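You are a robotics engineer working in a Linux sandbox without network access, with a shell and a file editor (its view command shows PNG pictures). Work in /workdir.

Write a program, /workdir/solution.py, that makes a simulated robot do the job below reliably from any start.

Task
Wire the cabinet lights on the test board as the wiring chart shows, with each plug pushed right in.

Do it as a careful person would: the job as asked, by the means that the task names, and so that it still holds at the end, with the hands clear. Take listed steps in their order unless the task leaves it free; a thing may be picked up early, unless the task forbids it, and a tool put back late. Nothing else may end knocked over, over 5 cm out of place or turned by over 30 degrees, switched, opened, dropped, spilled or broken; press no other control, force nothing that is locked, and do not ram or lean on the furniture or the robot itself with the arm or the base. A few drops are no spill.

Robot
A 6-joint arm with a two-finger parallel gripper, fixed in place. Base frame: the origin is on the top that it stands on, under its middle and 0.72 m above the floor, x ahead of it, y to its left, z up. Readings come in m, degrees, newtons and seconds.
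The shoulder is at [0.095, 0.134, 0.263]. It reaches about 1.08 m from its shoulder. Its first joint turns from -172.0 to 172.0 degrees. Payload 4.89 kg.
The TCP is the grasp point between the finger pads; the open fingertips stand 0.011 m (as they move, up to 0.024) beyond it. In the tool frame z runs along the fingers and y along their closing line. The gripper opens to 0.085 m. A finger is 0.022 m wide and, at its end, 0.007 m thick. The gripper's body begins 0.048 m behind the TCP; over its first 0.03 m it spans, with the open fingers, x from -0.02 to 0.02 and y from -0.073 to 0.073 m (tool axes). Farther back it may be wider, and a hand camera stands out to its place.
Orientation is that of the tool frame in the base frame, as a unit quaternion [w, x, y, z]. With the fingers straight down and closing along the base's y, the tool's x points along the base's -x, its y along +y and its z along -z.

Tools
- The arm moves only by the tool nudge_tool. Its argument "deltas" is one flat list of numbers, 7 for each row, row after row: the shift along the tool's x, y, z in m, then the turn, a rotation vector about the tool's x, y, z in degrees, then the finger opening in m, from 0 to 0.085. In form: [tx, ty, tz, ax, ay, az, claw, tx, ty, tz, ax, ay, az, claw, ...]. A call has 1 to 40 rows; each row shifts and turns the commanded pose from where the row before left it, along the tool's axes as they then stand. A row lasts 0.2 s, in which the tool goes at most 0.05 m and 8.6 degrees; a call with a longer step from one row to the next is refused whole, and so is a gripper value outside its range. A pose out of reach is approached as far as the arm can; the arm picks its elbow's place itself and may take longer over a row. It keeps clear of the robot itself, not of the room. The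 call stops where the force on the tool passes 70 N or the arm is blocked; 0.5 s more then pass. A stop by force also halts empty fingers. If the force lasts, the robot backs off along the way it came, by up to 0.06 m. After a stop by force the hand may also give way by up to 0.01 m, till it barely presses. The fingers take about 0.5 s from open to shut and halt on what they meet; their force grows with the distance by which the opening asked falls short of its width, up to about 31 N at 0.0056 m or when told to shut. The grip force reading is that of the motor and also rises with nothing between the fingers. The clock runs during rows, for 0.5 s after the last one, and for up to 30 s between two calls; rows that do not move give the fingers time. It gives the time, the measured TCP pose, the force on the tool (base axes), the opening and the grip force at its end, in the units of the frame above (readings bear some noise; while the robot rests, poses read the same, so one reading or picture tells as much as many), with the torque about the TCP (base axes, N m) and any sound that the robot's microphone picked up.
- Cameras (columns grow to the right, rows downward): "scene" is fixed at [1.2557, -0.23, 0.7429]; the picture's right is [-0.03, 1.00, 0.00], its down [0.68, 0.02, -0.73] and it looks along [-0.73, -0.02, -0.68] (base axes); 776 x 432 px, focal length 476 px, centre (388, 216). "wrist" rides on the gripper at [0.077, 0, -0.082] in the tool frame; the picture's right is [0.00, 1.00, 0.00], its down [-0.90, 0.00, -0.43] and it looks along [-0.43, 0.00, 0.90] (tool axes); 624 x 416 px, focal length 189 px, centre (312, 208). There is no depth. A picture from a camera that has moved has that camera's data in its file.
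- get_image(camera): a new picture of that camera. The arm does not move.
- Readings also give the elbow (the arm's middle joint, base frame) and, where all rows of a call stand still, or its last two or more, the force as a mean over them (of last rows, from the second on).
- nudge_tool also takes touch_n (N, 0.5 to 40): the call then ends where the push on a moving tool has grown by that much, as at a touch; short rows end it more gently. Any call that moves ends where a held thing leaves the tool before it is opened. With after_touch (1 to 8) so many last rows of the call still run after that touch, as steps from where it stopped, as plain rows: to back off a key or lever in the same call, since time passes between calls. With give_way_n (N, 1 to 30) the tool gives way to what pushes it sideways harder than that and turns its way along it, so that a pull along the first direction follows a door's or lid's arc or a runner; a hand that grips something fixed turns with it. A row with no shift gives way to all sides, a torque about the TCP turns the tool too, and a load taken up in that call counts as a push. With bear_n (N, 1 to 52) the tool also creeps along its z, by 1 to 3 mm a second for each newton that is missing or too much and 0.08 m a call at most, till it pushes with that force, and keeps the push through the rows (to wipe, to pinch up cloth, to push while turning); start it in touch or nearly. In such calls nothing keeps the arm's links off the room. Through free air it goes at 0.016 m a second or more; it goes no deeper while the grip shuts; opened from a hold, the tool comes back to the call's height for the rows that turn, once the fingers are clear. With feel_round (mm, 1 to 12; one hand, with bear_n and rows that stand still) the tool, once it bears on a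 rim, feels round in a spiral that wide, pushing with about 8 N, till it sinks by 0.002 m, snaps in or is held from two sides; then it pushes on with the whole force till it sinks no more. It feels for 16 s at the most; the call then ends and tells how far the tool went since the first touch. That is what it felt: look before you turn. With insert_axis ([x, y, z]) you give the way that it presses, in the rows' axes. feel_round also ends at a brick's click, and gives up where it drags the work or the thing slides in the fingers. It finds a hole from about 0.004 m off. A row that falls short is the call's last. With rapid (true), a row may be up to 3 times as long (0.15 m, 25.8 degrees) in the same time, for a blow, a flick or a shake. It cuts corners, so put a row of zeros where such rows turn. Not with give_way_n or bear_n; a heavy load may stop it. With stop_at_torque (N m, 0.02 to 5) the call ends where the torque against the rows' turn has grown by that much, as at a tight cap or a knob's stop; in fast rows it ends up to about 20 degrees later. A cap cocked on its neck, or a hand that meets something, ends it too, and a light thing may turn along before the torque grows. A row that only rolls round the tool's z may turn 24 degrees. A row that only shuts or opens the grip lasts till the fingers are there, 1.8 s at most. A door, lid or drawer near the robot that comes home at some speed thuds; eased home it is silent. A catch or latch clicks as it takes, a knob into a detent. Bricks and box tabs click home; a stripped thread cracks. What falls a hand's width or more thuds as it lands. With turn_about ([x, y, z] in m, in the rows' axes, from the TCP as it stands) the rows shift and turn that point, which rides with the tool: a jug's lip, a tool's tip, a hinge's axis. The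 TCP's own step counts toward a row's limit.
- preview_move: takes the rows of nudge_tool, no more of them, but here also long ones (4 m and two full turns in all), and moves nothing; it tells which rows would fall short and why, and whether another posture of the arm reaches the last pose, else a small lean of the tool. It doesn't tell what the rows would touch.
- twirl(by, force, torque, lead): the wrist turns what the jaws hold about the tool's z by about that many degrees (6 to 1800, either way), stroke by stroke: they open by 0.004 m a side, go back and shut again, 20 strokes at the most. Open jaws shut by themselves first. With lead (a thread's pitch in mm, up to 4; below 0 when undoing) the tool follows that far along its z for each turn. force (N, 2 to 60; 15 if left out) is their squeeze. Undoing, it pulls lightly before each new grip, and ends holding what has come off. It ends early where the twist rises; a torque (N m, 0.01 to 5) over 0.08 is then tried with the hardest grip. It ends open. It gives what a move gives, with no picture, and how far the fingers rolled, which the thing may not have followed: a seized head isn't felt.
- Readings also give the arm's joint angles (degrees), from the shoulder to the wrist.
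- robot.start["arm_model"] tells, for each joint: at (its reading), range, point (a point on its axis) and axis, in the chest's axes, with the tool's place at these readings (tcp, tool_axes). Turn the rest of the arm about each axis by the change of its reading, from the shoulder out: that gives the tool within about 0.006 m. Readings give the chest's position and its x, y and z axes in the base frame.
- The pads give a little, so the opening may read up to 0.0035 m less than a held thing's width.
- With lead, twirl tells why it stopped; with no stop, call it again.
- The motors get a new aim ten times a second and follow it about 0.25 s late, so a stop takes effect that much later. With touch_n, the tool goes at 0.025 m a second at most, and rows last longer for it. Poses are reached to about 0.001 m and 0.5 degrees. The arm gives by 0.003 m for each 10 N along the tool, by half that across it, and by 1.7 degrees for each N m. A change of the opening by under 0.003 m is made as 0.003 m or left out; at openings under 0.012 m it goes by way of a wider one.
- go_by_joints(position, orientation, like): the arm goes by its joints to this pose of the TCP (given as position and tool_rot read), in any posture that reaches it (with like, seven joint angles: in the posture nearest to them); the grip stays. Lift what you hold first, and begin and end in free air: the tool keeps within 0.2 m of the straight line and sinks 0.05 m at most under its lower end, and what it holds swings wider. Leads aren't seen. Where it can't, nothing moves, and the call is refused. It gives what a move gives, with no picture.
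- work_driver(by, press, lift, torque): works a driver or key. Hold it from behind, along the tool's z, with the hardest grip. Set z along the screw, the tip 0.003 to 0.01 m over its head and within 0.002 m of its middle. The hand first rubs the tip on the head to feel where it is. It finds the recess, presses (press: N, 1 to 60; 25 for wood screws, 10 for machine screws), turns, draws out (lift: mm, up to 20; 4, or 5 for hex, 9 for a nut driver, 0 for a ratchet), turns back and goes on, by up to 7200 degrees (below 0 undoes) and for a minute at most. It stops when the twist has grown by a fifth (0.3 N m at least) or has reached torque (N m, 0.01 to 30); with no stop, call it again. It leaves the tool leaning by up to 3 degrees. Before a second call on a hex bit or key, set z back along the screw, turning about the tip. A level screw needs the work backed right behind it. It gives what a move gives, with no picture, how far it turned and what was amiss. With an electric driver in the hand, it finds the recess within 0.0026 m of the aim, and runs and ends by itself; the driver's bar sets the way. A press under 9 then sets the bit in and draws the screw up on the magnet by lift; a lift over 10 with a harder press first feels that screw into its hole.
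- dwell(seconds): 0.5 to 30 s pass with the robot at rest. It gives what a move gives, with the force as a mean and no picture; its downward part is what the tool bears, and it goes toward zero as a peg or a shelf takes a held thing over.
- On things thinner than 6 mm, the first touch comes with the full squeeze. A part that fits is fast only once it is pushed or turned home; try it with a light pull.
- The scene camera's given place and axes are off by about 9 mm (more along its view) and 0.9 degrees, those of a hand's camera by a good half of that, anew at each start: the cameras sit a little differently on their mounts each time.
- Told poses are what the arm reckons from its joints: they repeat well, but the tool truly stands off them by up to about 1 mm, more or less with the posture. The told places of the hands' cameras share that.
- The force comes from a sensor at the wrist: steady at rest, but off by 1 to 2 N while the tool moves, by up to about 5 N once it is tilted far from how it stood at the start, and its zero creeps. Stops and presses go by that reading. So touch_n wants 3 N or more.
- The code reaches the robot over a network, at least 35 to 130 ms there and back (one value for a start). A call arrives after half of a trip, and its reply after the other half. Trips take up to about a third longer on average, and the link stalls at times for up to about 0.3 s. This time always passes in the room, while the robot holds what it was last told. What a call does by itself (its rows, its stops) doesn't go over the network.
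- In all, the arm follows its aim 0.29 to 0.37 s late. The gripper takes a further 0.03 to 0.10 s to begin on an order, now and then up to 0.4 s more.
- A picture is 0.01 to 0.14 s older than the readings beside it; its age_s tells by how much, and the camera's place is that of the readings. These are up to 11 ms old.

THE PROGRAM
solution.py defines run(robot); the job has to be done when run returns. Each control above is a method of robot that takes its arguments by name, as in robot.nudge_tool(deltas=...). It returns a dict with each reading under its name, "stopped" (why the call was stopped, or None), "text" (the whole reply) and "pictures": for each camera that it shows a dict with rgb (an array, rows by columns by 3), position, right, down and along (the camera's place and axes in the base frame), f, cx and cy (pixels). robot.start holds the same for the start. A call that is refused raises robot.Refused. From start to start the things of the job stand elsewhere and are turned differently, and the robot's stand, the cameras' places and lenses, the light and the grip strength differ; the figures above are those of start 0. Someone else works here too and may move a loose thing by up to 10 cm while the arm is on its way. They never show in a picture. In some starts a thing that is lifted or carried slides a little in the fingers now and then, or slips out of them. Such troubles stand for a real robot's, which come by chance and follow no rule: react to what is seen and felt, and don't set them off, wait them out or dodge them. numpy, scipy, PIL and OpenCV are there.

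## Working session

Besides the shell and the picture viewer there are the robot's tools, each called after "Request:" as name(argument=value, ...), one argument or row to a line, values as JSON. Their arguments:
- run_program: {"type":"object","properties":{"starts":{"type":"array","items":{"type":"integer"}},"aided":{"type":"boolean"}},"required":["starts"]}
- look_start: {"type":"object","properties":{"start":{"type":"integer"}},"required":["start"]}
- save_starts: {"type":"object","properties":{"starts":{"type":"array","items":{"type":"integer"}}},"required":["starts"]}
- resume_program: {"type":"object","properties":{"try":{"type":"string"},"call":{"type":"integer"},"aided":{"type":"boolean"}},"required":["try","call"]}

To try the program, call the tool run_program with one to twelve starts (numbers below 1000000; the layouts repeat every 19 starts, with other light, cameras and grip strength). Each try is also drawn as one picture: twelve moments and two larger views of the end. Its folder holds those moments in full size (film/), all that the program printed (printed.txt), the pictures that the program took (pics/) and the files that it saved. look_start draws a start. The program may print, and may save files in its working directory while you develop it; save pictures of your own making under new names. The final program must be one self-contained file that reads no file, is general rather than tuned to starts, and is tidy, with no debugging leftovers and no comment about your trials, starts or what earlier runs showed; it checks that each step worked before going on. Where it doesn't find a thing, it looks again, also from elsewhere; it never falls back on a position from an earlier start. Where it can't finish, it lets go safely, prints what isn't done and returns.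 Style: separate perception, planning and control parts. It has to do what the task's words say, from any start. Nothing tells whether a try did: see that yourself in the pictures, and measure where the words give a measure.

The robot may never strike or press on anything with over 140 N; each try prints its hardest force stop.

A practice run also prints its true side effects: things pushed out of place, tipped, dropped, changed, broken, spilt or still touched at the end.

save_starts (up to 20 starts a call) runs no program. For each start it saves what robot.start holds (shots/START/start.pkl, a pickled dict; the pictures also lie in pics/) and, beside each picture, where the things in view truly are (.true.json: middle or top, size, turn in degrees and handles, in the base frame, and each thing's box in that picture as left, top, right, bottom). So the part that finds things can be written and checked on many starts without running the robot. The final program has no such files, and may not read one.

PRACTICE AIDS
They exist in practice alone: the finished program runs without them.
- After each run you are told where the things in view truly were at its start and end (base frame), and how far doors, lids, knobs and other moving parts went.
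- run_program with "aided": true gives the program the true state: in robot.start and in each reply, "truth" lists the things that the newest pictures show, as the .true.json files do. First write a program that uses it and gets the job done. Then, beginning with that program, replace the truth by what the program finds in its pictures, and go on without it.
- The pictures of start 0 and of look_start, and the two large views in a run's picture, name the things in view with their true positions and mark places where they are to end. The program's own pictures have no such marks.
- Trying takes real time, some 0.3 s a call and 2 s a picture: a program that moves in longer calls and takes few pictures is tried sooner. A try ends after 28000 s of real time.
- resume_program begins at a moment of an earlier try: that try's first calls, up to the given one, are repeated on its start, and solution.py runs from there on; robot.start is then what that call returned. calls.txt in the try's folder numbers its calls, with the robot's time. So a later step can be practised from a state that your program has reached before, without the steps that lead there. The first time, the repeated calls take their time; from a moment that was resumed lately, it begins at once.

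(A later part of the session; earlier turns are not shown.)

View /workdir/w/a.png

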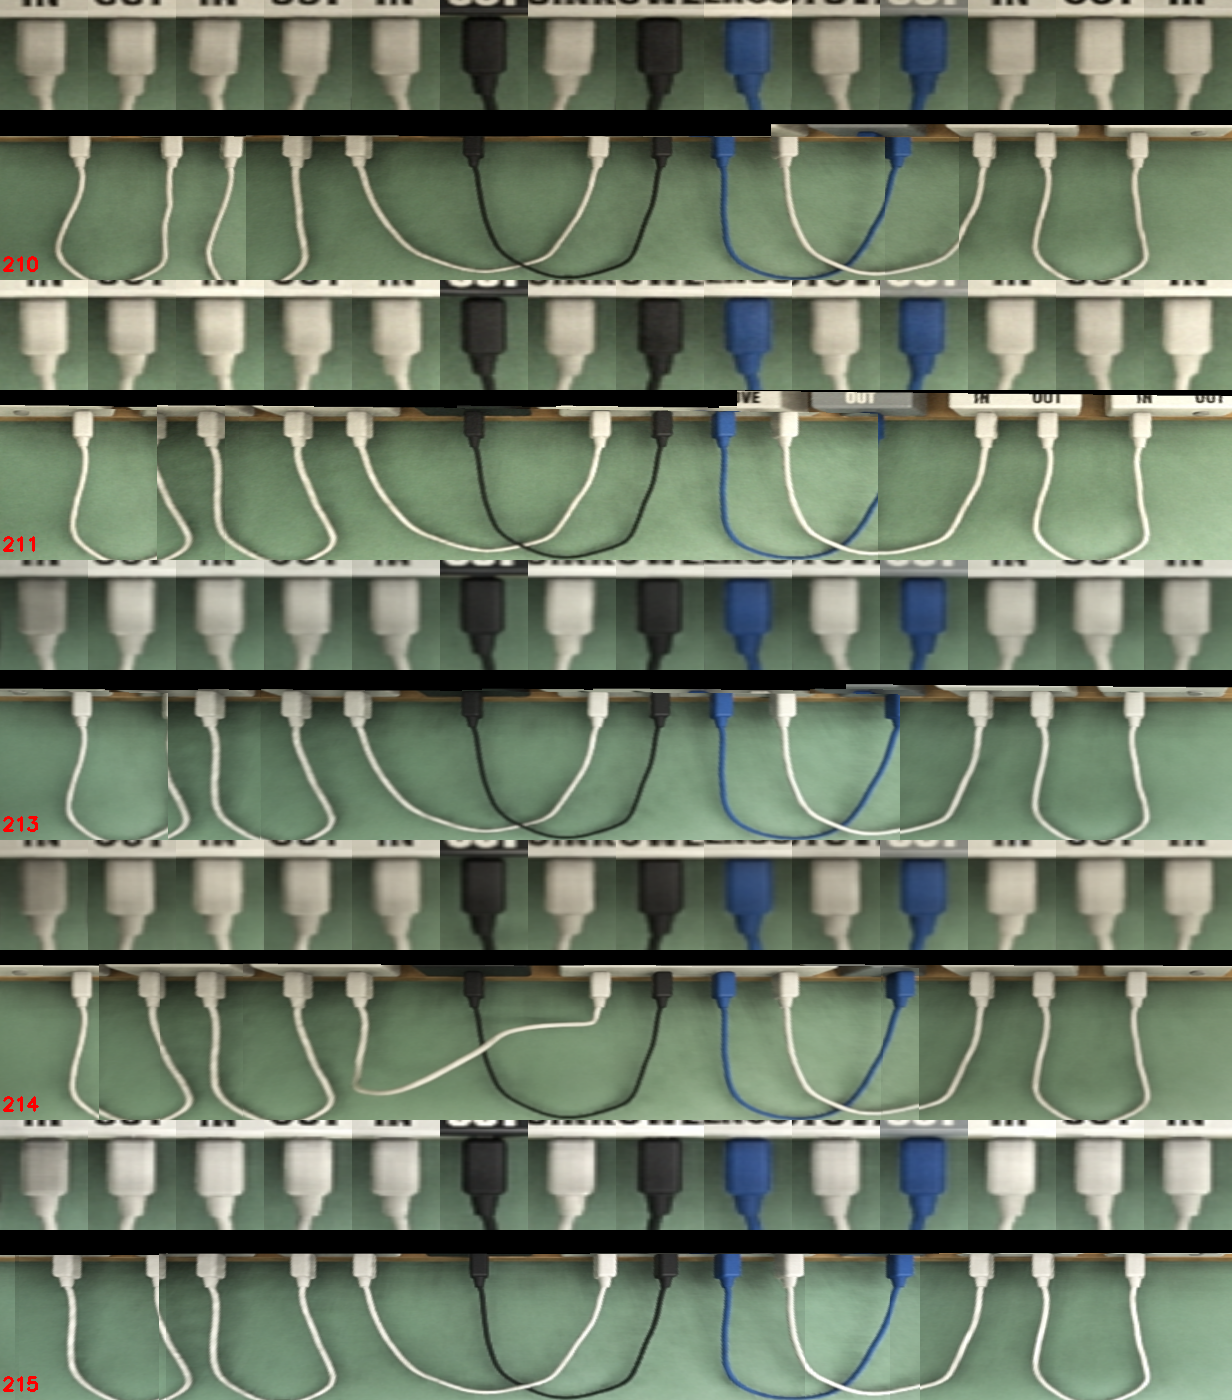

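Request:
run_program(
  starts=[231,218,219,220,221,222],
)

```text
start 231: the program ran to its end; ended at 593 s after 391 calls; force stops 0; side effects: none; picture: runs/028_start231/film.png
truly, at the start (base frame, m): white lead middle [0.378, 0.125, 0.027]; white plug middle [0.314, 0.085, 0.011], turned 22.0 degrees; white plug middle [0.288, 0.1, 0.006], turned -43.0 degrees; white lead middle [0.441, 0.351, 0.004]; white plug middle [0.343, 0.33, 0.006], turned 88.0 degrees; white plug middle [0.36, 0.382, 0.006], turned 90.0 degrees; white lead middle [0.385, 0.328, 0.002]; white plug middle [0.293, 0.307, 0.006], turned 84.0 degrees; white plug middle [0.299, 0.367, 0.006], turned 84.0 degrees; black lead middle [0.407, 0.488, 0.002]; black plug middle [0.312, 0.488, 0.006], turned 72.0 degrees; black plug middle [0.331, 0.545, 0.006], turned 72.0 degrees; blue lead middle [0.432, 0.63, 0.002]; blue plug middle [0.345, 0.586, 0.006], turned 99.0 degrees; blue plug middle [0.336, 0.645, 0.006], turned 99.0 degrees; white lead middle [0.38, 0.759, 0.002]
truly, at the end (base frame, m): white lead middle [0.325, 0.192, 0.021]; white plug middle [0.253, 0.139, 0.027], turned 2.0 degrees; white plug middle [0.253, 0.196, 0.027], turned -7.0 degrees; white lead middle [0.338, 0.403, 0.016]; white plug middle [0.253, 0.329, 0.027], turned 90.0 degrees; white plug middle [0.253, 0.478, 0.026], turned 90.0 degrees; white lead middle [0.342, 0.263, 0.013]; white plug middle [0.253, 0.234, 0.026], turned 90.0 degrees; white plug middle [0.253, 0.291, 0.026], turned 90.0 degrees; black lead middle [0.34, 0.457, 0.013]; black plug middle [0.253, 0.4, 0.026], turned 90.0 degrees; black plug middle [0.253, 0.516, 0.026], turned 90.0 degrees; blue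 lead middle [0.341, 0.609, 0.013]; blue plug middle [0.251, 0.554, 0.026], turned 90.0 degrees; blue plug middle [0.251, 0.665, 0.026], turned 90.0 degrees; white lead middle [0.338, 0.663, 0.016]
All leads are plugged in as the chart shows.

start 218: the program ran to its end; ended at 658 s after 405 calls; force stops 0; side effects: none; picture: runs/028_start218/film.png
truly, at the start (base frame, m): white lead middle [0.343, 0.188, 0.002]; white plug middle [0.269, 0.128, 0.006], turned 111.0 degrees; white plug middle [0.248, 0.184, 0.006], turned 111.0 degrees; white lead middle [0.35, 0.299, 0.002]; white plug middle [0.255, 0.307, 0.006], turned 67.0 degrees; white plug middle [0.279, 0.362, 0.006], turned 67.0 degrees; white lead middle [0.398, 0.433, 0.002]; white plug middle [0.303, 0.421, 0.006], turned 79.0 degrees; white plug middle [0.315, 0.48, 0.006], turned 79.0 degrees; black lead middle [0.368, 0.552, 0.002]; black plug middle [0.28, 0.516, 0.006], turned 93.0 degrees; black plug middle [0.277, 0.576, 0.006], turned 93.0 degrees; blue lead middle [0.407, 0.65, 0.002]; blue plug middle [0.31, 0.638, 0.006], turned 79.0 degrees; blue plug middle [0.322, 0.697, 0.006], turned 79.0 degrees; white lead middle [0.35, 0.754, 0.002]
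truly, at the end (base frame, m): white lead middle [0.292, 0.218, 0.014]; white plug middle [0.203, 0.189, 0.027], turned 90.0 degrees; white plug middle [0.203, 0.246, 0.026], turned 90.0 degrees; white lead middle [0.292, 0.312, 0.014]; white plug middle [0.203, 0.284, 0.026], turned 90.0 degrees; white plug middle [0.203, 0.341, 0.026], turned 90.0 degrees; white lead middle [0.288, 0.453, 0.015]; white plug middle [0.203, 0.379, 0.026], turned 90.0 degrees; white plug middle [0.203, 0.528, 0.026], turned 90.0 degrees; black lead middle [0.29, 0.506, 0.013]; black plug middle [0.203, 0.45, 0.026], turned 90.0 degrees; black plug middle [0.203, 0.566, 0.026], turned 89.0 degrees; blue lead middle [0.291, 0.659, 0.012]; blue plug middle [0.201, 0.604, 0.026], turned 90.0 degrees; blue plug middle [0.201, 0.715, 0.026], turned 90.0 degrees; white lead middle [0.288, 0.713, 0.015]
All leads are plugged in as the chart shows.

start 219: the program ran to its end; ended at 746 s after 466 calls; force stops 0; side effects: none; picture: runs/028_start219/film.png
truly, at the start (base frame, m): white lead middle [0.34, 0.212, 0.002]; white plug middle [0.251, 0.181, 0.006], turned 92.0 degrees; white plug middle [0.249, 0.241, 0.006], turned 91.0 degrees; white lead middle [0.363, 0.296, 0.003]; white plug middle [0.267, 0.301, 0.006], turned 69.0 degrees; white plug middle [0.291, 0.356, 0.006], turned 68.0 degrees; white lead middle [0.288, 0.383, 0.002]; white plug middle [0.194, 0.398, 0.006], turned 63.0 degrees; white plug middle [0.222, 0.451, 0.006], turned 63.0 degrees; black lead middle [0.326, 0.606, 0.002]; black plug middle [0.265, 0.534, 0.006], turned 121.0 degrees; black plug middle [0.234, 0.585, 0.006], turned 121.0 degrees; blue lead middle [0.346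, 0.7, 0.002]; blue plug middle [0.263, 0.649, 0.006], turned 103.0 degrees; blue plug middle [0.249, 0.708, 0.006], turned 103.0 degrees; white lead middle [0.29, 0.822, 0.002]
truly, at the end (base frame, m): white lead middle [0.242, 0.217, 0.014]; white plug middle [0.153, 0.189, 0.027], turned 90.0 degrees; white plug middle [0.153, 0.246, 0.026], turned 90.0 degrees; white lead middle [0.242, 0.31, 0.013]; white plug middle [0.153, 0.284, 0.026], turned 90.0 degrees; white plug middle [0.153, 0.341, 0.026], turned 90.0 degrees; white lead middle [0.238, 0.45, 0.015]; white plug middle [0.153, 0.379, 0.026], turned 90.0 degrees; white plug middle [0.153, 0.528, 0.026], turned 90.0 degrees; black lead middle [0.24, 0.508, 0.013]; black plug middle [0.153, 0.566, 0.026], turned 90.0 degrees; blue lead middle [0.241, 0.659, 0.013]; blue plug middle [0.151, 0.604, 0.026], turned 90.0 degrees; blue plug middle [0.151, 0.715, 0.026], turned 90.0 degrees; white lead middle [0.238, 0.713, 0.016]; white plug middle [0.153, 0.642, 0.026], turned 90.0 degrees
All leads are plugged in as the chart shows.

start 220: the program ran to its end; ended at 788 s after 487 calls; force stops 0; side effects: none; picture: runs/028_start220/film.png
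truly, at the start (base frame, m): white lead middle [0.391, 0.095, 0.002]; white plug middle [0.299, 0.114, 0.006], turned 60.0 degrees; white plug middle [0.327, 0.167, 0.006], turned 61.0 degrees; white lead middle [0.433, 0.262, 0.002]; white plug middle [0.347, 0.223, 0.006], turned 96.0 degrees; white plug middle [0.341, 0.282, 0.006], turned 96.0 degrees; white lead middle [0.453, 0.434, 0.003]; white plug middle [0.358, 0.43, 0.006], turned 74.0 degrees; white plug middle [0.376, 0.488, 0.007], turned 73.0 degrees; black lead middle [0.387, 0.509, 0.002]; black plug middle [0.295, 0.484, 0.006], turned 86.0 degrees; black plug middle [0.299, 0.544, 0.006], turned 86.0 degrees; blue lead middle [0.456, 0.639, 0.002]; blue plug middle [0.376, 0.585, 0.006], turned 106.0 degrees; blue plug middle [0.359, 0.642, 0.006], turned 106.0 degrees; white lead middle [0.387, 0.757, 0.002]
truly, at the end (base frame, m): white lead middle [0.342, 0.168, 0.014]; white plug middle [0.253, 0.139, 0.027], turned 90.0 degrees; white plug middle [0.253, 0.196, 0.026], turned 90.0 degrees; white lead middle [0.342, 0.262, 0.014]; white plug middle [0.253, 0.234, 0.026], turned 90.0 degrees; white plug middle [0.253, 0.291, 0.026], turned 90.0 degrees; white lead middle [0.338, 0.399, 0.015]; white plug middle [0.253, 0.329, 0.026], turned 90.0 degrees; white plug middle [0.253, 0.478, 0.026], turned 90.0 degrees; black lead middle [0.34, 0.449, 0.013]; black plug middle [0.253, 0.4, 0.026], turned 90.0 degrees; black plug middle [0.253, 0.515, 0.026], turned 88.0 degrees; blue lead middle [0.341, 0.609, 0.013]; blue plug middle [0.251, 0.554, 0.026], turned 90.0 degrees; blue plug middle [0.251, 0.665, 0.026], turned 90.0 degrees; white lead middle [0.338, 0.663, 0.015]
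All leads are plugged in as the chart shows.

start 221: the program ran to its end; ended at 704 s after 461 calls; force stops 0; side effects: none; picture: runs/028_start221/film.png
truly, at the start (base frame, m): white lead middle [0.285, 0.23, 0.002]; white plug middle [0.199, 0.191, 0.006], turned 96.0 degrees; white plug middle [0.193, 0.25, 0.006], turned 96.0 degrees; white lead middle [0.374, 0.374, 0.002]; white plug middle [0.304, 0.309, 0.006], turned 114.0 degrees; white plug middle [0.279, 0.364, 0.006], turned 114.0 degrees; white lead middle [0.343, 0.472, 0.003]; white plug middle [0.264, 0.42, 0.006], turned 107.0 degrees; white plug middle [0.248, 0.477, 0.007], turned 103.0 degrees; black lead middle [0.33, 0.521, 0.003]; black plug middle [0.234, 0.537, 0.006], turned 65.0 degrees; black plug middle [0.266, 0.588, 0.006], turned 62.0 degrees; blue lead middle [0.284, 0.652, 0.002]; blue plug middle [0.193, 0.616, 0.006], turned 94.0 degrees; blue plug middle [0.19, 0.677, 0.006], turned 93.0 degrees; white lead middle [0.366, 0.7, 0.003]
truly, at the end (base frame, m): white lead middle [0.242, 0.217, 0.014]; white plug middle [0.153, 0.189, 0.026], turned 90.0 degrees; white plug middle [0.153, 0.246, 0.027], turned 90.0 degrees; white lead middle [0.242, 0.312, 0.014]; white plug middle [0.153, 0.284, 0.026], turned 90.0 degrees; white plug middle [0.153, 0.341, 0.026], turned 90.0 degrees; white lead middle [0.237, 0.453, 0.013]; white plug middle [0.153, 0.379, 0.026], turned 90.0 degrees; white plug middle [0.153, 0.528, 0.026], turned 90.0 degrees; black lead middle [0.241, 0.508, 0.014]; black plug middle [0.153, 0.45, 0.027], turned 90.0 degrees; black plug middle [0.153, 0.566, 0.026], turned 90.0 degrees; blue lead middle [0.241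, 0.663, 0.013]; blue plug middle [0.151, 0.604, 0.026], turned 90.0 degrees; blue plug middle [0.151, 0.715, 0.026], turned 90.0 degrees; white lead middle [0.238, 0.715, 0.015]
All leads are plugged in as the chart shows.

start 222: the program ran to its end; ended at 695 s after 452 calls; force stops 0; side effects: none; picture: runs/028_start222/film.png
truly, at the start (base frame, m): white lead middle [0.346, 0.128, 0.002]; white plug middle [0.251, 0.13, 0.006], turned 70.0 degrees; white plug middle [0.272, 0.186, 0.006], turned 70.0 degrees; white lead middle [0.421, 0.293, 0.002]; white plug middle [0.344, 0.237, 0.006], turned 108.0 degrees; white plug middle [0.326, 0.294, 0.006], turned 108.0 degrees; white lead middle [0.341, 0.371, 0.002]; white plug middle [0.25, 0.346, 0.006], turned 87.0 degrees; white plug middle [0.253, 0.405, 0.006], turned 87.0 degrees; black lead middle [0.37, 0.503, 0.002]; black plug middle [0.292, 0.449, 0.006], turned 106.0 degrees; black plug middle [0.275, 0.506, 0.006], turned 106.0 degrees; blue lead middle [0.353, 0.665, 0.002]; blue plug middle [0.278, 0.603, 0.006], turned 112.0 degrees; blue plug middle [0.256, 0.658, 0.006], turned 112.0 degrees; white lead middle [0.428, 0.755, 0.003]
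truly, at the end (base frame, m): white lead middle [0.29, 0.169, 0.014]; white plug middle [0.201, 0.139, 0.026], turned 90.0 degrees; white plug middle [0.201, 0.196, 0.026], turned 90.0 degrees; white lead middle [0.29, 0.263, 0.014]; white plug middle [0.201, 0.234, 0.026], turned 90.0 degrees; white plug middle [0.201, 0.291, 0.027], turned 90.0 degrees; white lead middle [0.286, 0.403, 0.015]; white plug middle [0.201, 0.329, 0.026], turned 90.0 degrees; white plug middle [0.201, 0.478, 0.027], turned 90.0 degrees; black lead middle [0.288, 0.458, 0.013]; black plug middle [0.201, 0.4, 0.026], turned 90.0 degrees; black plug middle [0.201, 0.516, 0.026], turned 90.0 degrees; blue lead middle [0.289, 0.61, 0.013]; blue plug middle [0.199, 0.554, 0.026], turned 90.0 degrees; blue plug middle [0.199, 0.665, 0.026], turned 90.0 degrees; white lead middle [0.286, 0.664, 0.015]
All leads are plugged in as the chart shows.
```

```bash
cd /workdir; python3 w/ver.py runs/028_start{231,218,219,220,221,222}
```

```text
runs/028_start231 gap views 28 close 28 glances 17 gaps mm 0.3 0.1 -0.3 0.1 -0.1 0.1 -0.4 0.4 -0.1 0.0 0.0 -0.0 0.3 0.0
runs/028_start218 gap views 28 close 30 glances 18 gaps mm -0.5 -0.4 -0.4 -0.3 -0.3 -0.0 -0.0 0.0 0.6 -0.1 0.4 -0.3 0.0 0.1
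runs/028_start219 gap views 28 close 36 glances 21 gaps mm 0.7 0.2 0.3 0.1 0.4 -0.0 0.0 -0.0 -0.2 -0.0 0.2 -0.1 0.1 -0.3
runs/028_start220 gap views 28 close 38 glances 26 gaps mm -0.1 0.2 0.1 -0.1 0.2 0.2 -0.3 -0.1 -0.0 -0.1 0.1 -0.2 -0.2 -0.4
runs/028_start221 gap views 28 close 36 glances 21 gaps mm -0.3 0.1 -0.2 -0.2 -0.2 0.5 -0.4 0.1 0.0 -0.2 -0.1 -0.3 -0.3 -0.3
runs/028_start222 gap views 28 close 34 glances 24 gaps mm 0.3 0.0 0.4 -0.0 0.4 -0.2 0.1 -0.4 0.4 -0.0 0.1 -0.2 -0.2 -0.3
```

View /workdir/w/a.png

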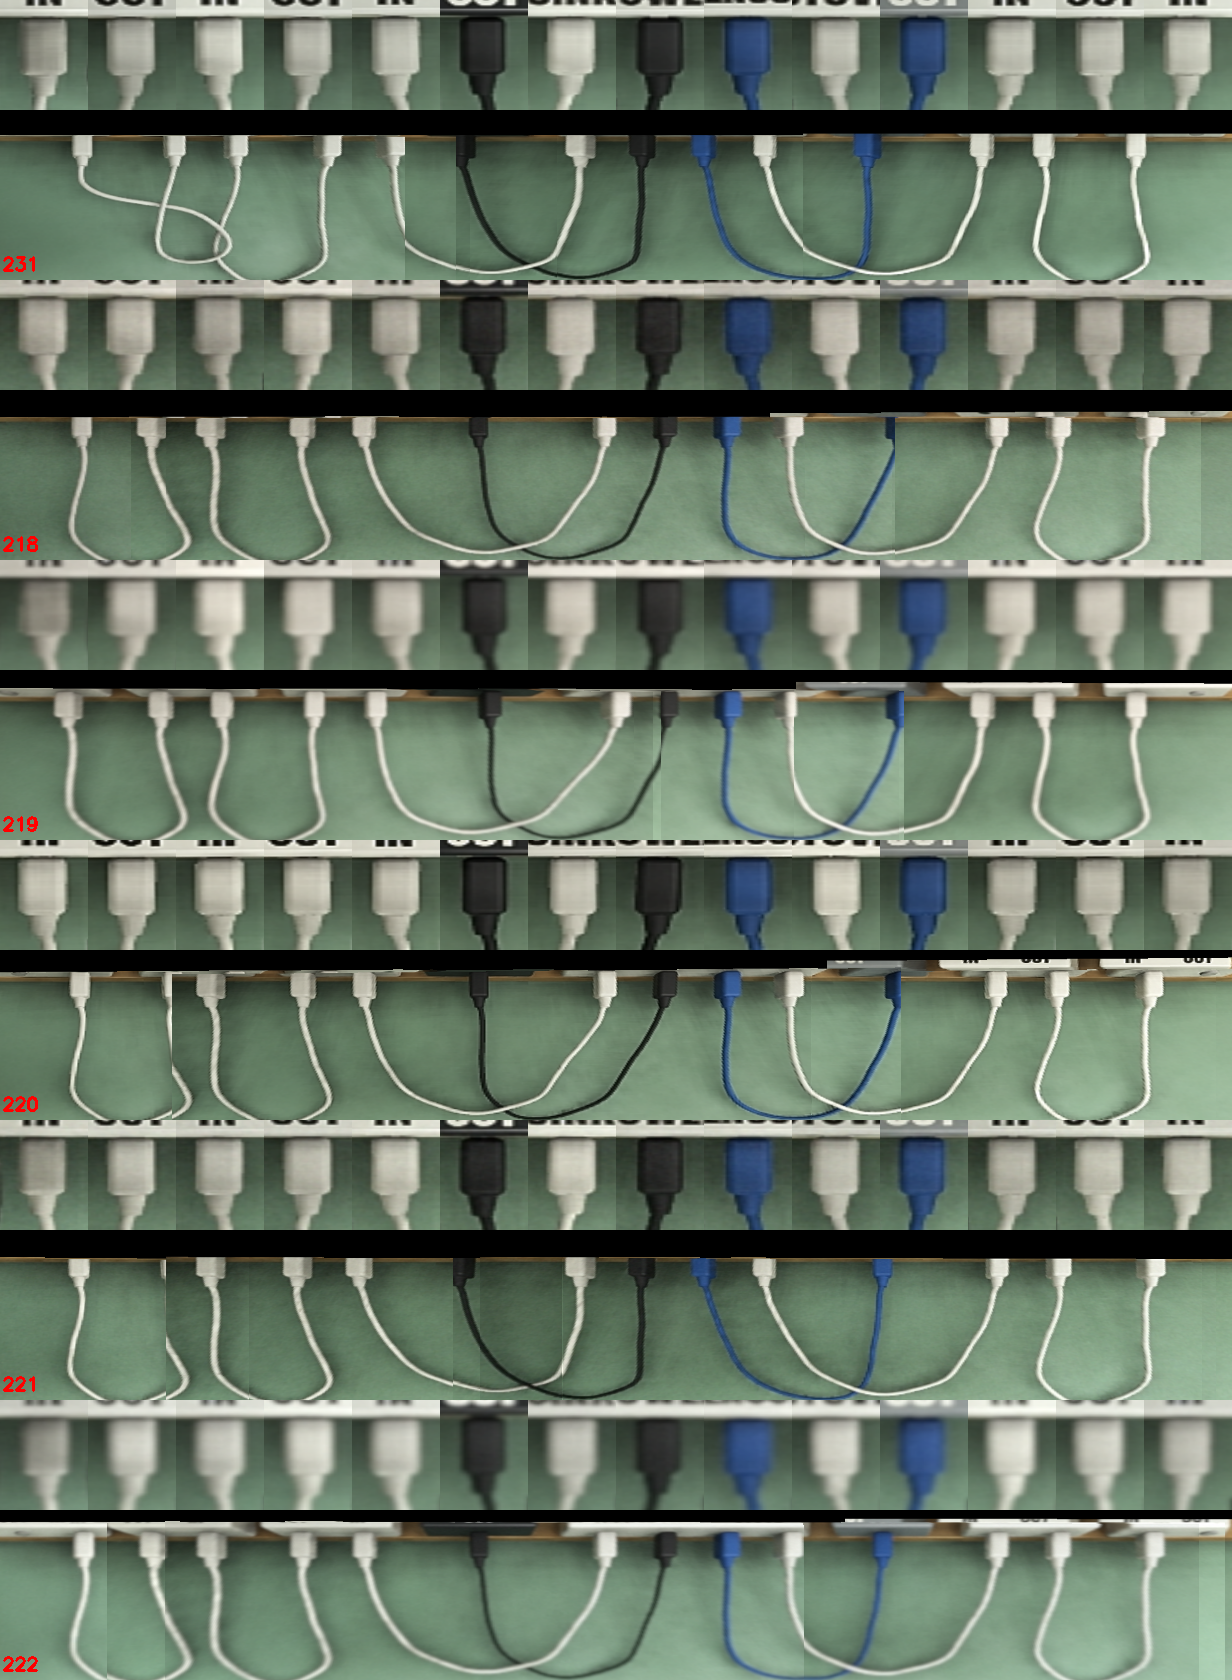

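View /workdir/runs/028_start231/film.png

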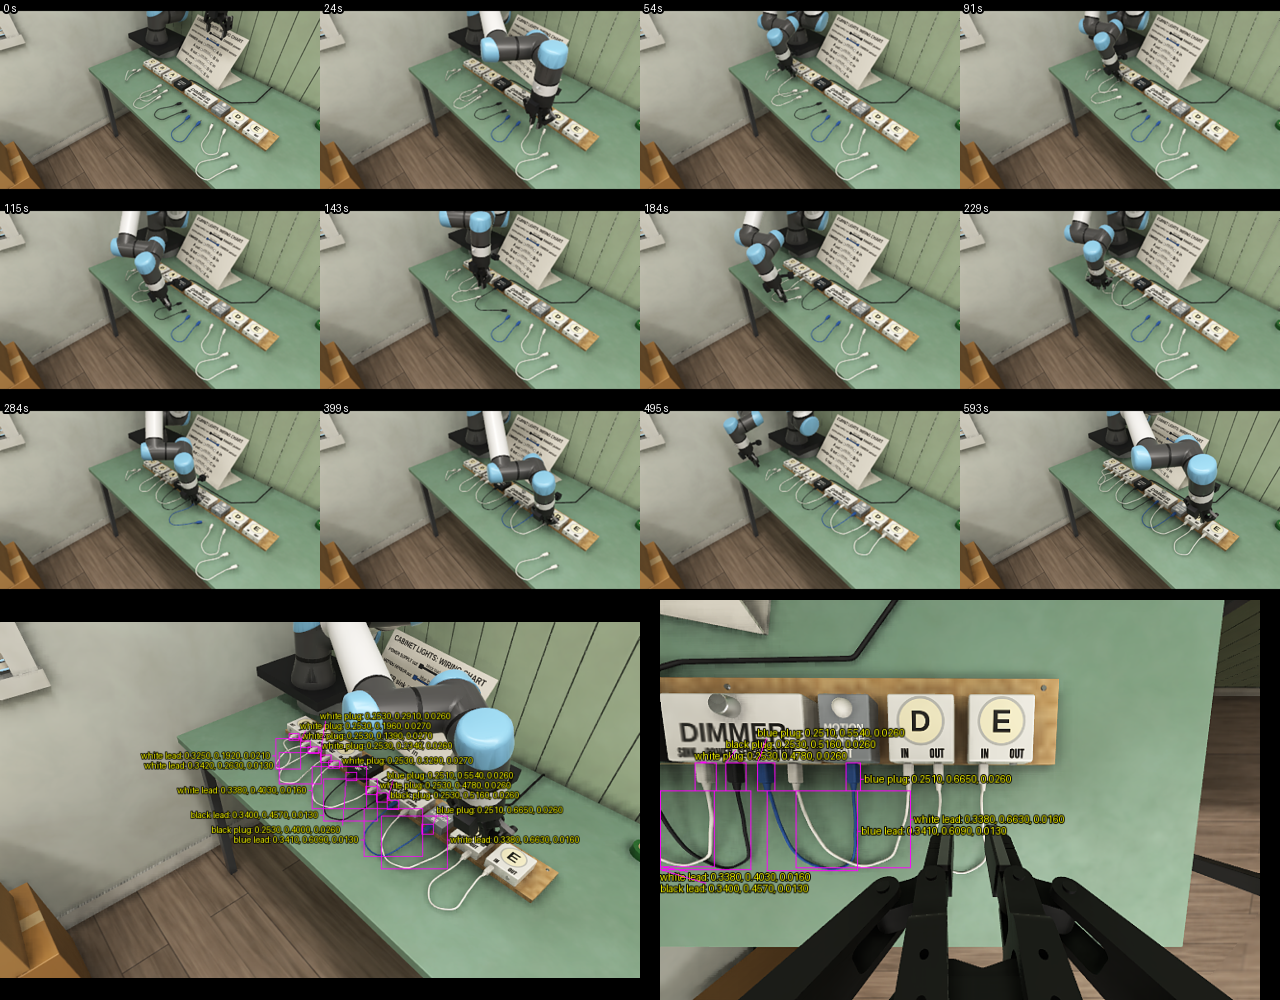

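Request:
run_program(
  starts=[223,225,226,227,5003,71234,380,9914],
)

```text
start 223: the program ran to its end; ended at 578 s after 386 calls; force stops 0; side effects: none; picture: runs/029_start223/film.png
truly, at the start (base frame, m): white lead middle [0.356, 0.129, 0.002]; white plug middle [0.263, 0.151, 0.006], turned 58.0 degrees; white plug middle [0.295, 0.202, 0.006], turned 58.0 degrees; white lead middle [0.349, 0.268, 0.002]; white plug middle [0.254, 0.268, 0.006], turned 71.0 degrees; white plug middle [0.273, 0.325, 0.006], turned 71.0 degrees; white lead middle [0.35, 0.379, 0.002]; white plug middle [0.255, 0.389, 0.006], turned 66.0 degrees; white plug middle [0.28, 0.444, 0.006], turned 66.0 degrees; black lead middle [0.393, 0.546, 0.002]; black plug middle [0.299, 0.529, 0.006], turned 82.0 degrees; black plug middle [0.308, 0.588, 0.006], turned 82.0 degrees; blue lead middle [0.332, 0.626, 0.002]; blue plug middle [0.234, 0.617, 0.006], turned 75.0 degrees; blue plug middle [0.249, 0.675, 0.006], turned 75.0 degrees; white lead middle [0.323, 0.806, 0.002]
truly, at the end (base frame, m): white lead middle [0.292, 0.218, 0.014]; white plug middle [0.203, 0.246, 0.026], turned 90.0 degrees; white lead middle [0.292, 0.313, 0.014]; white plug middle [0.203, 0.284, 0.026], turned 90.0 degrees; white plug middle [0.203, 0.341, 0.026], turned 90.0 degrees; white lead middle [0.287, 0.453, 0.013]; white plug middle [0.203, 0.379, 0.026], turned 90.0 degrees; white plug middle [0.203, 0.528, 0.026], turned 90.0 degrees; black lead middle [0.29, 0.507, 0.014]; black plug middle [0.203, 0.45, 0.026], turned 90.0 degrees; black plug middle [0.203, 0.566, 0.026], turned 90.0 degrees; blue lead middle [0.291, 0.662, 0.013]; blue plug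 middle [0.201, 0.604, 0.026], turned 90.0 degrees; blue plug middle [0.201, 0.715, 0.026], turned 90.0 degrees; white lead middle [0.288, 0.713, 0.015]; white plug middle [0.203, 0.642, 0.026], turned 90.0 degrees
All leads are plugged in as the chart shows.

start 225: the program ran to its end; ended at 605 s after 387 calls; force stops 0; side effects: none; picture: runs/029_start225/film.png
truly, at the start (base frame, m): white lead middle [0.387, 0.135, 0.002]; white plug middle [0.296, 0.107, 0.006], turned 89.0 degrees; white plug middle [0.297, 0.167, 0.006], turned 89.0 degrees; white lead middle [0.418, 0.27, 0.002]; white plug middle [0.316, 0.28, 0.006], turned 72.0 degrees; white plug middle [0.358, 0.337, 0.006], turned 64.0 degrees; white lead middle [0.451, 0.372, 0.002]; white plug middle [0.357, 0.382, 0.006], turned 66.0 degrees; white plug middle [0.381, 0.437, 0.006], turned 66.0 degrees; black lead middle [0.36, 0.453, 0.003]; black plug middle [0.288, 0.39, 0.006], turned 74.0 degrees; black plug middle [0.305, 0.447, 0.006], turned 74.0 degrees; blue lead middle [0.382, 0.613, 0.002]; blue plug middle [0.285, 0.61, 0.006], turned 73.0 degrees; blue plug middle [0.302, 0.668, 0.006], turned 73.0 degrees; white lead middle [0.477, 0.729, 0.002]
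truly, at the end (base frame, m): white lead middle [0.342, 0.168, 0.014]; white plug middle [0.253, 0.139, 0.027], turned 90.0 degrees; white plug middle [0.253, 0.196, 0.026], turned 90.0 degrees; white lead middle [0.342, 0.262, 0.014]; white plug middle [0.253, 0.234, 0.026], turned 90.0 degrees; white plug middle [0.253, 0.291, 0.026], turned 90.0 degrees; white lead middle [0.317, 0.435, 0.022]; white plug middle [0.253, 0.329, 0.026], turned 91.0 degrees; white plug middle [0.253, 0.478, 0.026], turned 90.0 degrees; black lead middle [0.328, 0.486, 0.014]; black plug middle [0.253, 0.4, 0.026], turned 90.0 degrees; black plug middle [0.253, 0.516, 0.026], turned 89.0 degrees; blue lead middle [0.341, 0.609, 0.013]; blue plug middle [0.251, 0.554, 0.026], turned 90.0 degrees; blue plug middle [0.251, 0.665, 0.026], turned 90.0 degrees; white lead middle [0.338, 0.663, 0.015]
All leads are plugged in as the chart shows.

start 226: the program ran to its end; ended at 693 s after 459 calls; force stops 0; side effects: none; picture: runs/029_start226/film.png
truly, at the start (base frame, m): white lead middle [0.361, 0.201, 0.002]; white plug middle [0.267, 0.188, 0.006], turned 80.0 degrees; white plug middle [0.278, 0.247, 0.006], turned 80.0 degrees; white lead middle [0.338, 0.347, 0.002]; white plug middle [0.253, 0.306, 0.006], turned 97.0 degrees; white plug middle [0.245, 0.365, 0.006], turned 97.0 degrees; white lead middle [0.39, 0.444, 0.002]; white plug middle [0.302, 0.41, 0.006], turned 93.0 degrees; white plug middle [0.299, 0.469, 0.006], turned 92.0 degrees; black lead middle [0.366, 0.525, 0.002]; black plug middle [0.273, 0.546, 0.006], turned 59.0 degrees; black plug middle [0.304, 0.597, 0.006], turned 59.0 degrees; blue lead middle [0.353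, 0.656, 0.002]; blue plug middle [0.257, 0.641, 0.006], turned 81.0 degrees; blue plug middle [0.266, 0.7, 0.006], turned 81.0 degrees; white lead middle [0.357, 0.834, 0.002]
truly, at the end (base frame, m): white lead middle [0.292, 0.218, 0.014]; white plug middle [0.203, 0.189, 0.026], turned 90.0 degrees; white plug middle [0.203, 0.246, 0.026], turned 90.0 degrees; white lead middle [0.292, 0.313, 0.014]; white plug middle [0.203, 0.284, 0.026], turned 90.0 degrees; white plug middle [0.203, 0.341, 0.026], turned 90.0 degrees; white lead middle [0.287, 0.453, 0.013]; white plug middle [0.203, 0.379, 0.026], turned 90.0 degrees; white plug middle [0.203, 0.528, 0.026], turned 90.0 degrees; black lead middle [0.29, 0.507, 0.014]; black plug middle [0.203, 0.45, 0.026], turned 90.0 degrees; black plug middle [0.203, 0.566, 0.026], turned 90.0 degrees; blue lead middle [0.291, 0.659, 0.013]; blue plug middle [0.201, 0.604, 0.026], turned 90.0 degrees; blue plug middle [0.201, 0.715, 0.026], turned 90.0 degrees; white lead middle [0.289, 0.718, 0.014]
All leads are plugged in as the chart shows.

start 227: the program ran to its end; ended at 877 s after 576 calls; force stops 0; side effects: none; picture: runs/029_start227/film.png
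truly, at the start (base frame, m): white lead middle [0.296, 0.209, 0.002]; white plug middle [0.209, 0.171, 0.006], turned 95.0 degrees; white plug middle [0.203, 0.231, 0.006], turned 95.0 degrees; white lead middle [0.33, 0.339, 0.002]; white plug middle [0.26, 0.275, 0.006], turned 114.0 degrees; white plug middle [0.236, 0.33, 0.006], turned 114.0 degrees; white lead middle [0.305, 0.46, 0.002]; white plug middle [0.253, 0.392, 0.006], turned 115.0 degrees; white plug middle [0.205, 0.436, 0.006], turned 120.0 degrees; black lead middle [0.321, 0.486, 0.004]; black plug middle [0.226, 0.486, 0.007], turned 71.0 degrees; black plug middle [0.246, 0.543, 0.006], turned 73.0 degrees; blue lead middle [0.346, 0.676, 0.002]; blue plug middle [0.258, 0.634, 0.006], turned 97.0 degrees; blue plug middle [0.25, 0.693, 0.006], turned 97.0 degrees; white lead middle [0.332, 0.779, 0.002]
truly, at the end (base frame, m): white lead middle [0.241, 0.218, 0.014]; white plug middle [0.152, 0.189, 0.026], turned 90.0 degrees; white plug middle [0.152, 0.246, 0.026], turned 90.0 degrees; white lead middle [0.241, 0.314, 0.014]; white plug middle [0.152, 0.284, 0.026], turned 90.0 degrees; white plug middle [0.152, 0.341, 0.026], turned 90.0 degrees; white lead middle [0.211, 0.438, 0.058]; white plug middle [0.152, 0.379, 0.026], turned 91.0 degrees; white plug middle [0.152, 0.527, 0.026], turned 87.0 degrees; black lead middle [0.231, 0.512, 0.014]; black plug middle [0.152, 0.45, 0.026], turned 90.0 degrees; black plug middle [0.152, 0.566, 0.026], turned 90.0 degrees; blue lead middle [0.239, 0.661, 0.013]; blue plug middle [0.149, 0.604, 0.026], turned 90.0 degrees; blue plug middle [0.149, 0.715, 0.026], turned 90.0 degrees; white lead middle [0.237, 0.713, 0.015]
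All leads are plugged in as the chart shows.

start 5003: the program ran to its end; ended at 659 s after 425 calls; force stops 0; side effects: none; picture: runs/029_start5003/film.png
truly, at the start (base frame, m): white lead middle [0.36, 0.129, 0.002]; white plug middle [0.276, 0.084, 0.006], turned 100.0 degrees; white plug middle [0.266, 0.143, 0.006], turned 100.0 degrees; white lead middle [0.442, 0.326, 0.003]; white plug middle [0.349, 0.312, 0.006], turned 79.0 degrees; white plug middle [0.359, 0.371, 0.006], turned 80.0 degrees; white lead middle [0.37, 0.323, 0.002]; white plug middle [0.275, 0.315, 0.006], turned 76.0 degrees; white plug middle [0.29, 0.374, 0.006], turned 76.0 degrees; black lead middle [0.321, 0.472, 0.002]; black plug middle [0.232, 0.439, 0.006], turned 92.0 degrees; black plug middle [0.23, 0.499, 0.006], turned 92.0 degrees; blue lead middle [0.347, 0.625, 0.002]; blue plug middle [0.262, 0.578, 0.006], turned 101.0 degrees; blue plug middle [0.25, 0.636, 0.006], turned 101.0 degrees; white lead middle [0.395, 0.772, 0.002]
truly, at the end (base frame, m): white lead middle [0.292, 0.167, 0.014]; white plug middle [0.203, 0.139, 0.026], turned 90.0 degrees; white plug middle [0.203, 0.196, 0.026], turned 90.0 degrees; white lead middle [0.292, 0.259, 0.014]; white plug middle [0.203, 0.234, 0.026], turned 90.0 degrees; white plug middle [0.203, 0.291, 0.026], turned 90.0 degrees; white lead middle [0.288, 0.395, 0.015]; white plug middle [0.203, 0.329, 0.026], turned 90.0 degrees; white plug middle [0.203, 0.477, 0.026], turned 87.0 degrees; black lead middle [0.29, 0.458, 0.013]; black plug middle [0.203, 0.4, 0.026], turned 90.0 degrees; black plug middle [0.203, 0.516, 0.026], turned 90.0 degrees; blue lead middle [0.291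, 0.609, 0.013]; blue plug middle [0.201, 0.554, 0.026], turned 90.0 degrees; blue plug middle [0.201, 0.665, 0.026], turned 90.0 degrees; white lead middle [0.288, 0.663, 0.015]
All leads are plugged in as the chart shows.

start 71234: the program ran to its end; ended at 606 s after 397 calls; force stops 0; side effects: none; picture: runs/029_start71234/film.png
truly, at the start (base frame, m): white lead middle [0.378, 0.125, 0.027]; white plug middle [0.314, 0.085, 0.011], turned 22.0 degrees; white plug middle [0.288, 0.1, 0.006], turned -43.0 degrees; white lead middle [0.441, 0.351, 0.004]; white plug middle [0.343, 0.33, 0.006], turned 88.0 degrees; white plug middle [0.36, 0.382, 0.006], turned 90.0 degrees; white lead middle [0.385, 0.328, 0.002]; white plug middle [0.293, 0.307, 0.006], turned 84.0 degrees; white plug middle [0.299, 0.367, 0.006], turned 84.0 degrees; black lead middle [0.407, 0.488, 0.002]; black plug middle [0.312, 0.488, 0.006], turned 72.0 degrees; black plug middle [0.331, 0.545, 0.006], turned 72.0 degrees; blue lead middle [0.432, 0.63, 0.002]; blue plug middle [0.345, 0.586, 0.006], turned 99.0 degrees; blue plug middle [0.336, 0.645, 0.006], turned 99.0 degrees; white lead middle [0.38, 0.759, 0.002]
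truly, at the end (base frame, m): white lead middle [0.326, 0.192, 0.02]; white plug middle [0.253, 0.139, 0.026], turned -5.0 degrees; white plug middle [0.253, 0.196, 0.026], turned 18.0 degrees; white lead middle [0.338, 0.403, 0.016]; white plug middle [0.253, 0.329, 0.027], turned 90.0 degrees; white plug middle [0.253, 0.478, 0.026], turned 90.0 degrees; white lead middle [0.342, 0.263, 0.013]; white plug middle [0.253, 0.234, 0.026], turned 90.0 degrees; white plug middle [0.253, 0.291, 0.026], turned 90.0 degrees; black lead middle [0.34, 0.457, 0.013]; black plug middle [0.253, 0.4, 0.026], turned 90.0 degrees; black plug middle [0.253, 0.516, 0.026], turned 90.0 degrees; blue lead middle [0.341, 0.609, 0.013]; blue plug middle [0.251, 0.554, 0.026], turned 90.0 degrees; blue plug middle [0.251, 0.665, 0.026], turned 90.0 degrees; white lead middle [0.338, 0.663, 0.016]
All leads are plugged in as the chart shows.

start 380: the program ran to its end; ended at 874 s after 535 calls; force stops 0; side effects: none; picture: runs/029_start380/film.png
truly, at the start (base frame, m): white lead middle [0.883, -0.417, 0.002]; white plug middle [0.812, -0.481, 0.006], turned 114.0 degrees; white plug middle [0.788, -0.426, 0.006], turned 114.0 degrees; white lead middle [0.785, -0.459, 0.008]; white plug middle [0.703, -0.507, 0.006], turned 100.0 degrees; white plug middle [0.693, -0.448, 0.006], turned 100.0 degrees; white lead middle [0.671, -0.339, 0.002]; white plug middle [0.599, -0.401, 0.006], turned 112.0 degrees; white plug middle [0.577, -0.345, 0.006], turned 112.0 degrees; black lead middle [0.548, -0.163, 0.002]; black plug middle [0.558, -0.257, 0.006], turned 168.0 degrees; black plug middle [0.5, -0.245, 0.006], turned 168.0 degrees; blue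 lead middle [0.462, -0.136, 0.002]; blue plug middle [0.401, -0.212, 0.006], turned 123.0 degrees; blue plug middle [0.368, -0.162, 0.006], turned 123.0 degrees; white lead middle [0.508, -0.04, 0.003]
truly, at the end (base frame, m): white lead middle [0.76, -0.488, 0.014]; white plug middle [0.717, -0.571, 0.026], turned 135.0 degrees; white plug middle [0.677, -0.531, 0.026], turned 135.0 degrees; white lead middle [0.691, -0.421, 0.014]; white plug middle [0.65, -0.504, 0.026], turned 135.0 degrees; white plug middle [0.61, -0.464, 0.026], turned 135.0 degrees; white lead middle [0.59, -0.325, 0.013]; white plug middle [0.583, -0.437, 0.026], turned 135.0 degrees; white plug middle [0.477, -0.332, 0.026], turned 135.0 degrees; black lead middle [0.521, -0.287, 0.056]; black plug middle [0.532, -0.386, 0.026], turned 136.0 degrees; black plug middle [0.45, -0.305, 0.026], turned 135.0 degrees; blue lead middle [0.446, -0.177, 0.014]; blue plug middle [0.422, -0.279, 0.027], turned 135.0 degrees; blue plug middle [0.343, -0.201, 0.026], turned 135.0 degrees; white lead middle [0.406, -0.14, 0.013]
All leads are plugged in as the chart shows.

start 9914: the program ran to its end; ended at 645 s after 432 calls; force stops 0; side effects: none; picture: runs/029_start9914/film.png
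truly, at the start (base frame, m): white lead middle [0.389, 0.207, 0.002]; white plug middle [0.318, 0.143, 0.006], turned 113.0 degrees; white plug middle [0.295, 0.198, 0.006], turned 113.0 degrees; white lead middle [0.433, 0.327, 0.002]; white plug middle [0.348, 0.285, 0.006], turned 98.0 degrees; white plug middle [0.34, 0.344, 0.006], turned 98.0 degrees; white lead middle [0.437, 0.504, 0.003]; white plug middle [0.382, 0.424, 0.006], turned 126.0 degrees; white plug middle [0.348, 0.475, 0.007], turned 129.0 degrees; black lead middle [0.412, 0.554, 0.003]; black plug middle [0.324, 0.517, 0.006], turned 95.0 degrees; black plug middle [0.32, 0.576, 0.006], turned 93.0 degrees; blue lead middle [0.426, 0.737, 0.002]; blue plug middle [0.357, 0.669, 0.006], turned 116.0 degrees; blue plug middle [0.33, 0.722, 0.006], turned 116.0 degrees; white lead middle [0.45, 0.813, 0.004]
truly, at the end (base frame, m): white lead middle [0.341, 0.219, 0.014]; white plug middle [0.252, 0.189, 0.027], turned 90.0 degrees; white plug middle [0.252, 0.246, 0.027], turned 90.0 degrees; white lead middle [0.341, 0.313, 0.014]; white plug middle [0.252, 0.284, 0.026], turned 90.0 degrees; white plug middle [0.251, 0.341, 0.026], turned 90.0 degrees; white lead middle [0.335, 0.455, 0.015]; white plug middle [0.251, 0.379, 0.026], turned 90.0 degrees; white plug middle [0.251, 0.528, 0.026], turned 90.0 degrees; black lead middle [0.339, 0.508, 0.013]; black plug middle [0.251, 0.45, 0.026], turned 90.0 degrees; black plug middle [0.251, 0.566, 0.026], turned 90.0 degrees; blue lead middle [0.339, 0.659, 0.013]; blue plug middle [0.249, 0.604, 0.026], turned 90.0 degrees; blue plug middle [0.249, 0.715, 0.026], turned 90.0 degrees; white lead middle [0.336, 0.714, 0.016]
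All leads are plugged in as the chart shows.
```

```bash
cd /workdir; python3 w/ver.py runs/029_start{223,225,226,227}; cp w/a.png w/b.png; python3 w/ver.py runs/029_start{5003,71234,380,9914}
```

```text
runs/029_start223 gap views 28 close 28 glances 17 gaps mm -0.1 -0.1 -0.3 -0.2 -0.2 -0.1 -0.4 0.1 0.3 -0.6 0.0 -0.5 -0.5 -0.5
runs/029_start225 gap views 28 close 28 glances 17 gaps mm 0.2 -0.1 0.1 0.0 -0.2 -0.0 -0.4 -0.2 0.1 0.1 0.1 -0.3 -0.3 -0.3
runs/029_start226 gap views 28 close 36 glances 21 gaps mm -0.2 0.0 0.1 -0.2 -0.1 0.3 -0.1 0.4 0.4 -4.8 0.3 0.1 -0.1 -0.1
runs/029_start227 gap views 30 close 50 glances 42 gaps mm 0.6 0.2 0.5 0.7 0.3 -0.0 -0.0 0.0 0.3 0.3 -0.1 0.0 -0.2 0.0
runs/029_start5003 gap views 28 close 32 glances 19 gaps mm -0.3 -0.3 -0.1 -0.2 0.1 -0.1 0.0 -0.0 -0.1 -0.3 -0.2 -0.0 0.1 -0.2
runs/029_start71234 gap views 28 close 28 glances 17 gaps mm 0.1 -0.1 0.3 -0.1 -0.1 -0.0 -0.4 -0.0 0.1 -0.5 0.2 -0.1 -0.5 -0.3
runs/029_start380 gap views 28 close 44 glances 25 gaps mm -0.2 0.2 0.1 0.4 0.3 0.3 0.0 0.2 0.3 0.3 0.2 0.4 -0.1 0.5
runs/029_start9914 gap views 28 close 32 glances 19 gaps mm 0.3 0.5 0.4 0.4 0.5 0.2 0.2 0.3 0.0 0.1 0.1 0.3 0.2 -0.1
```

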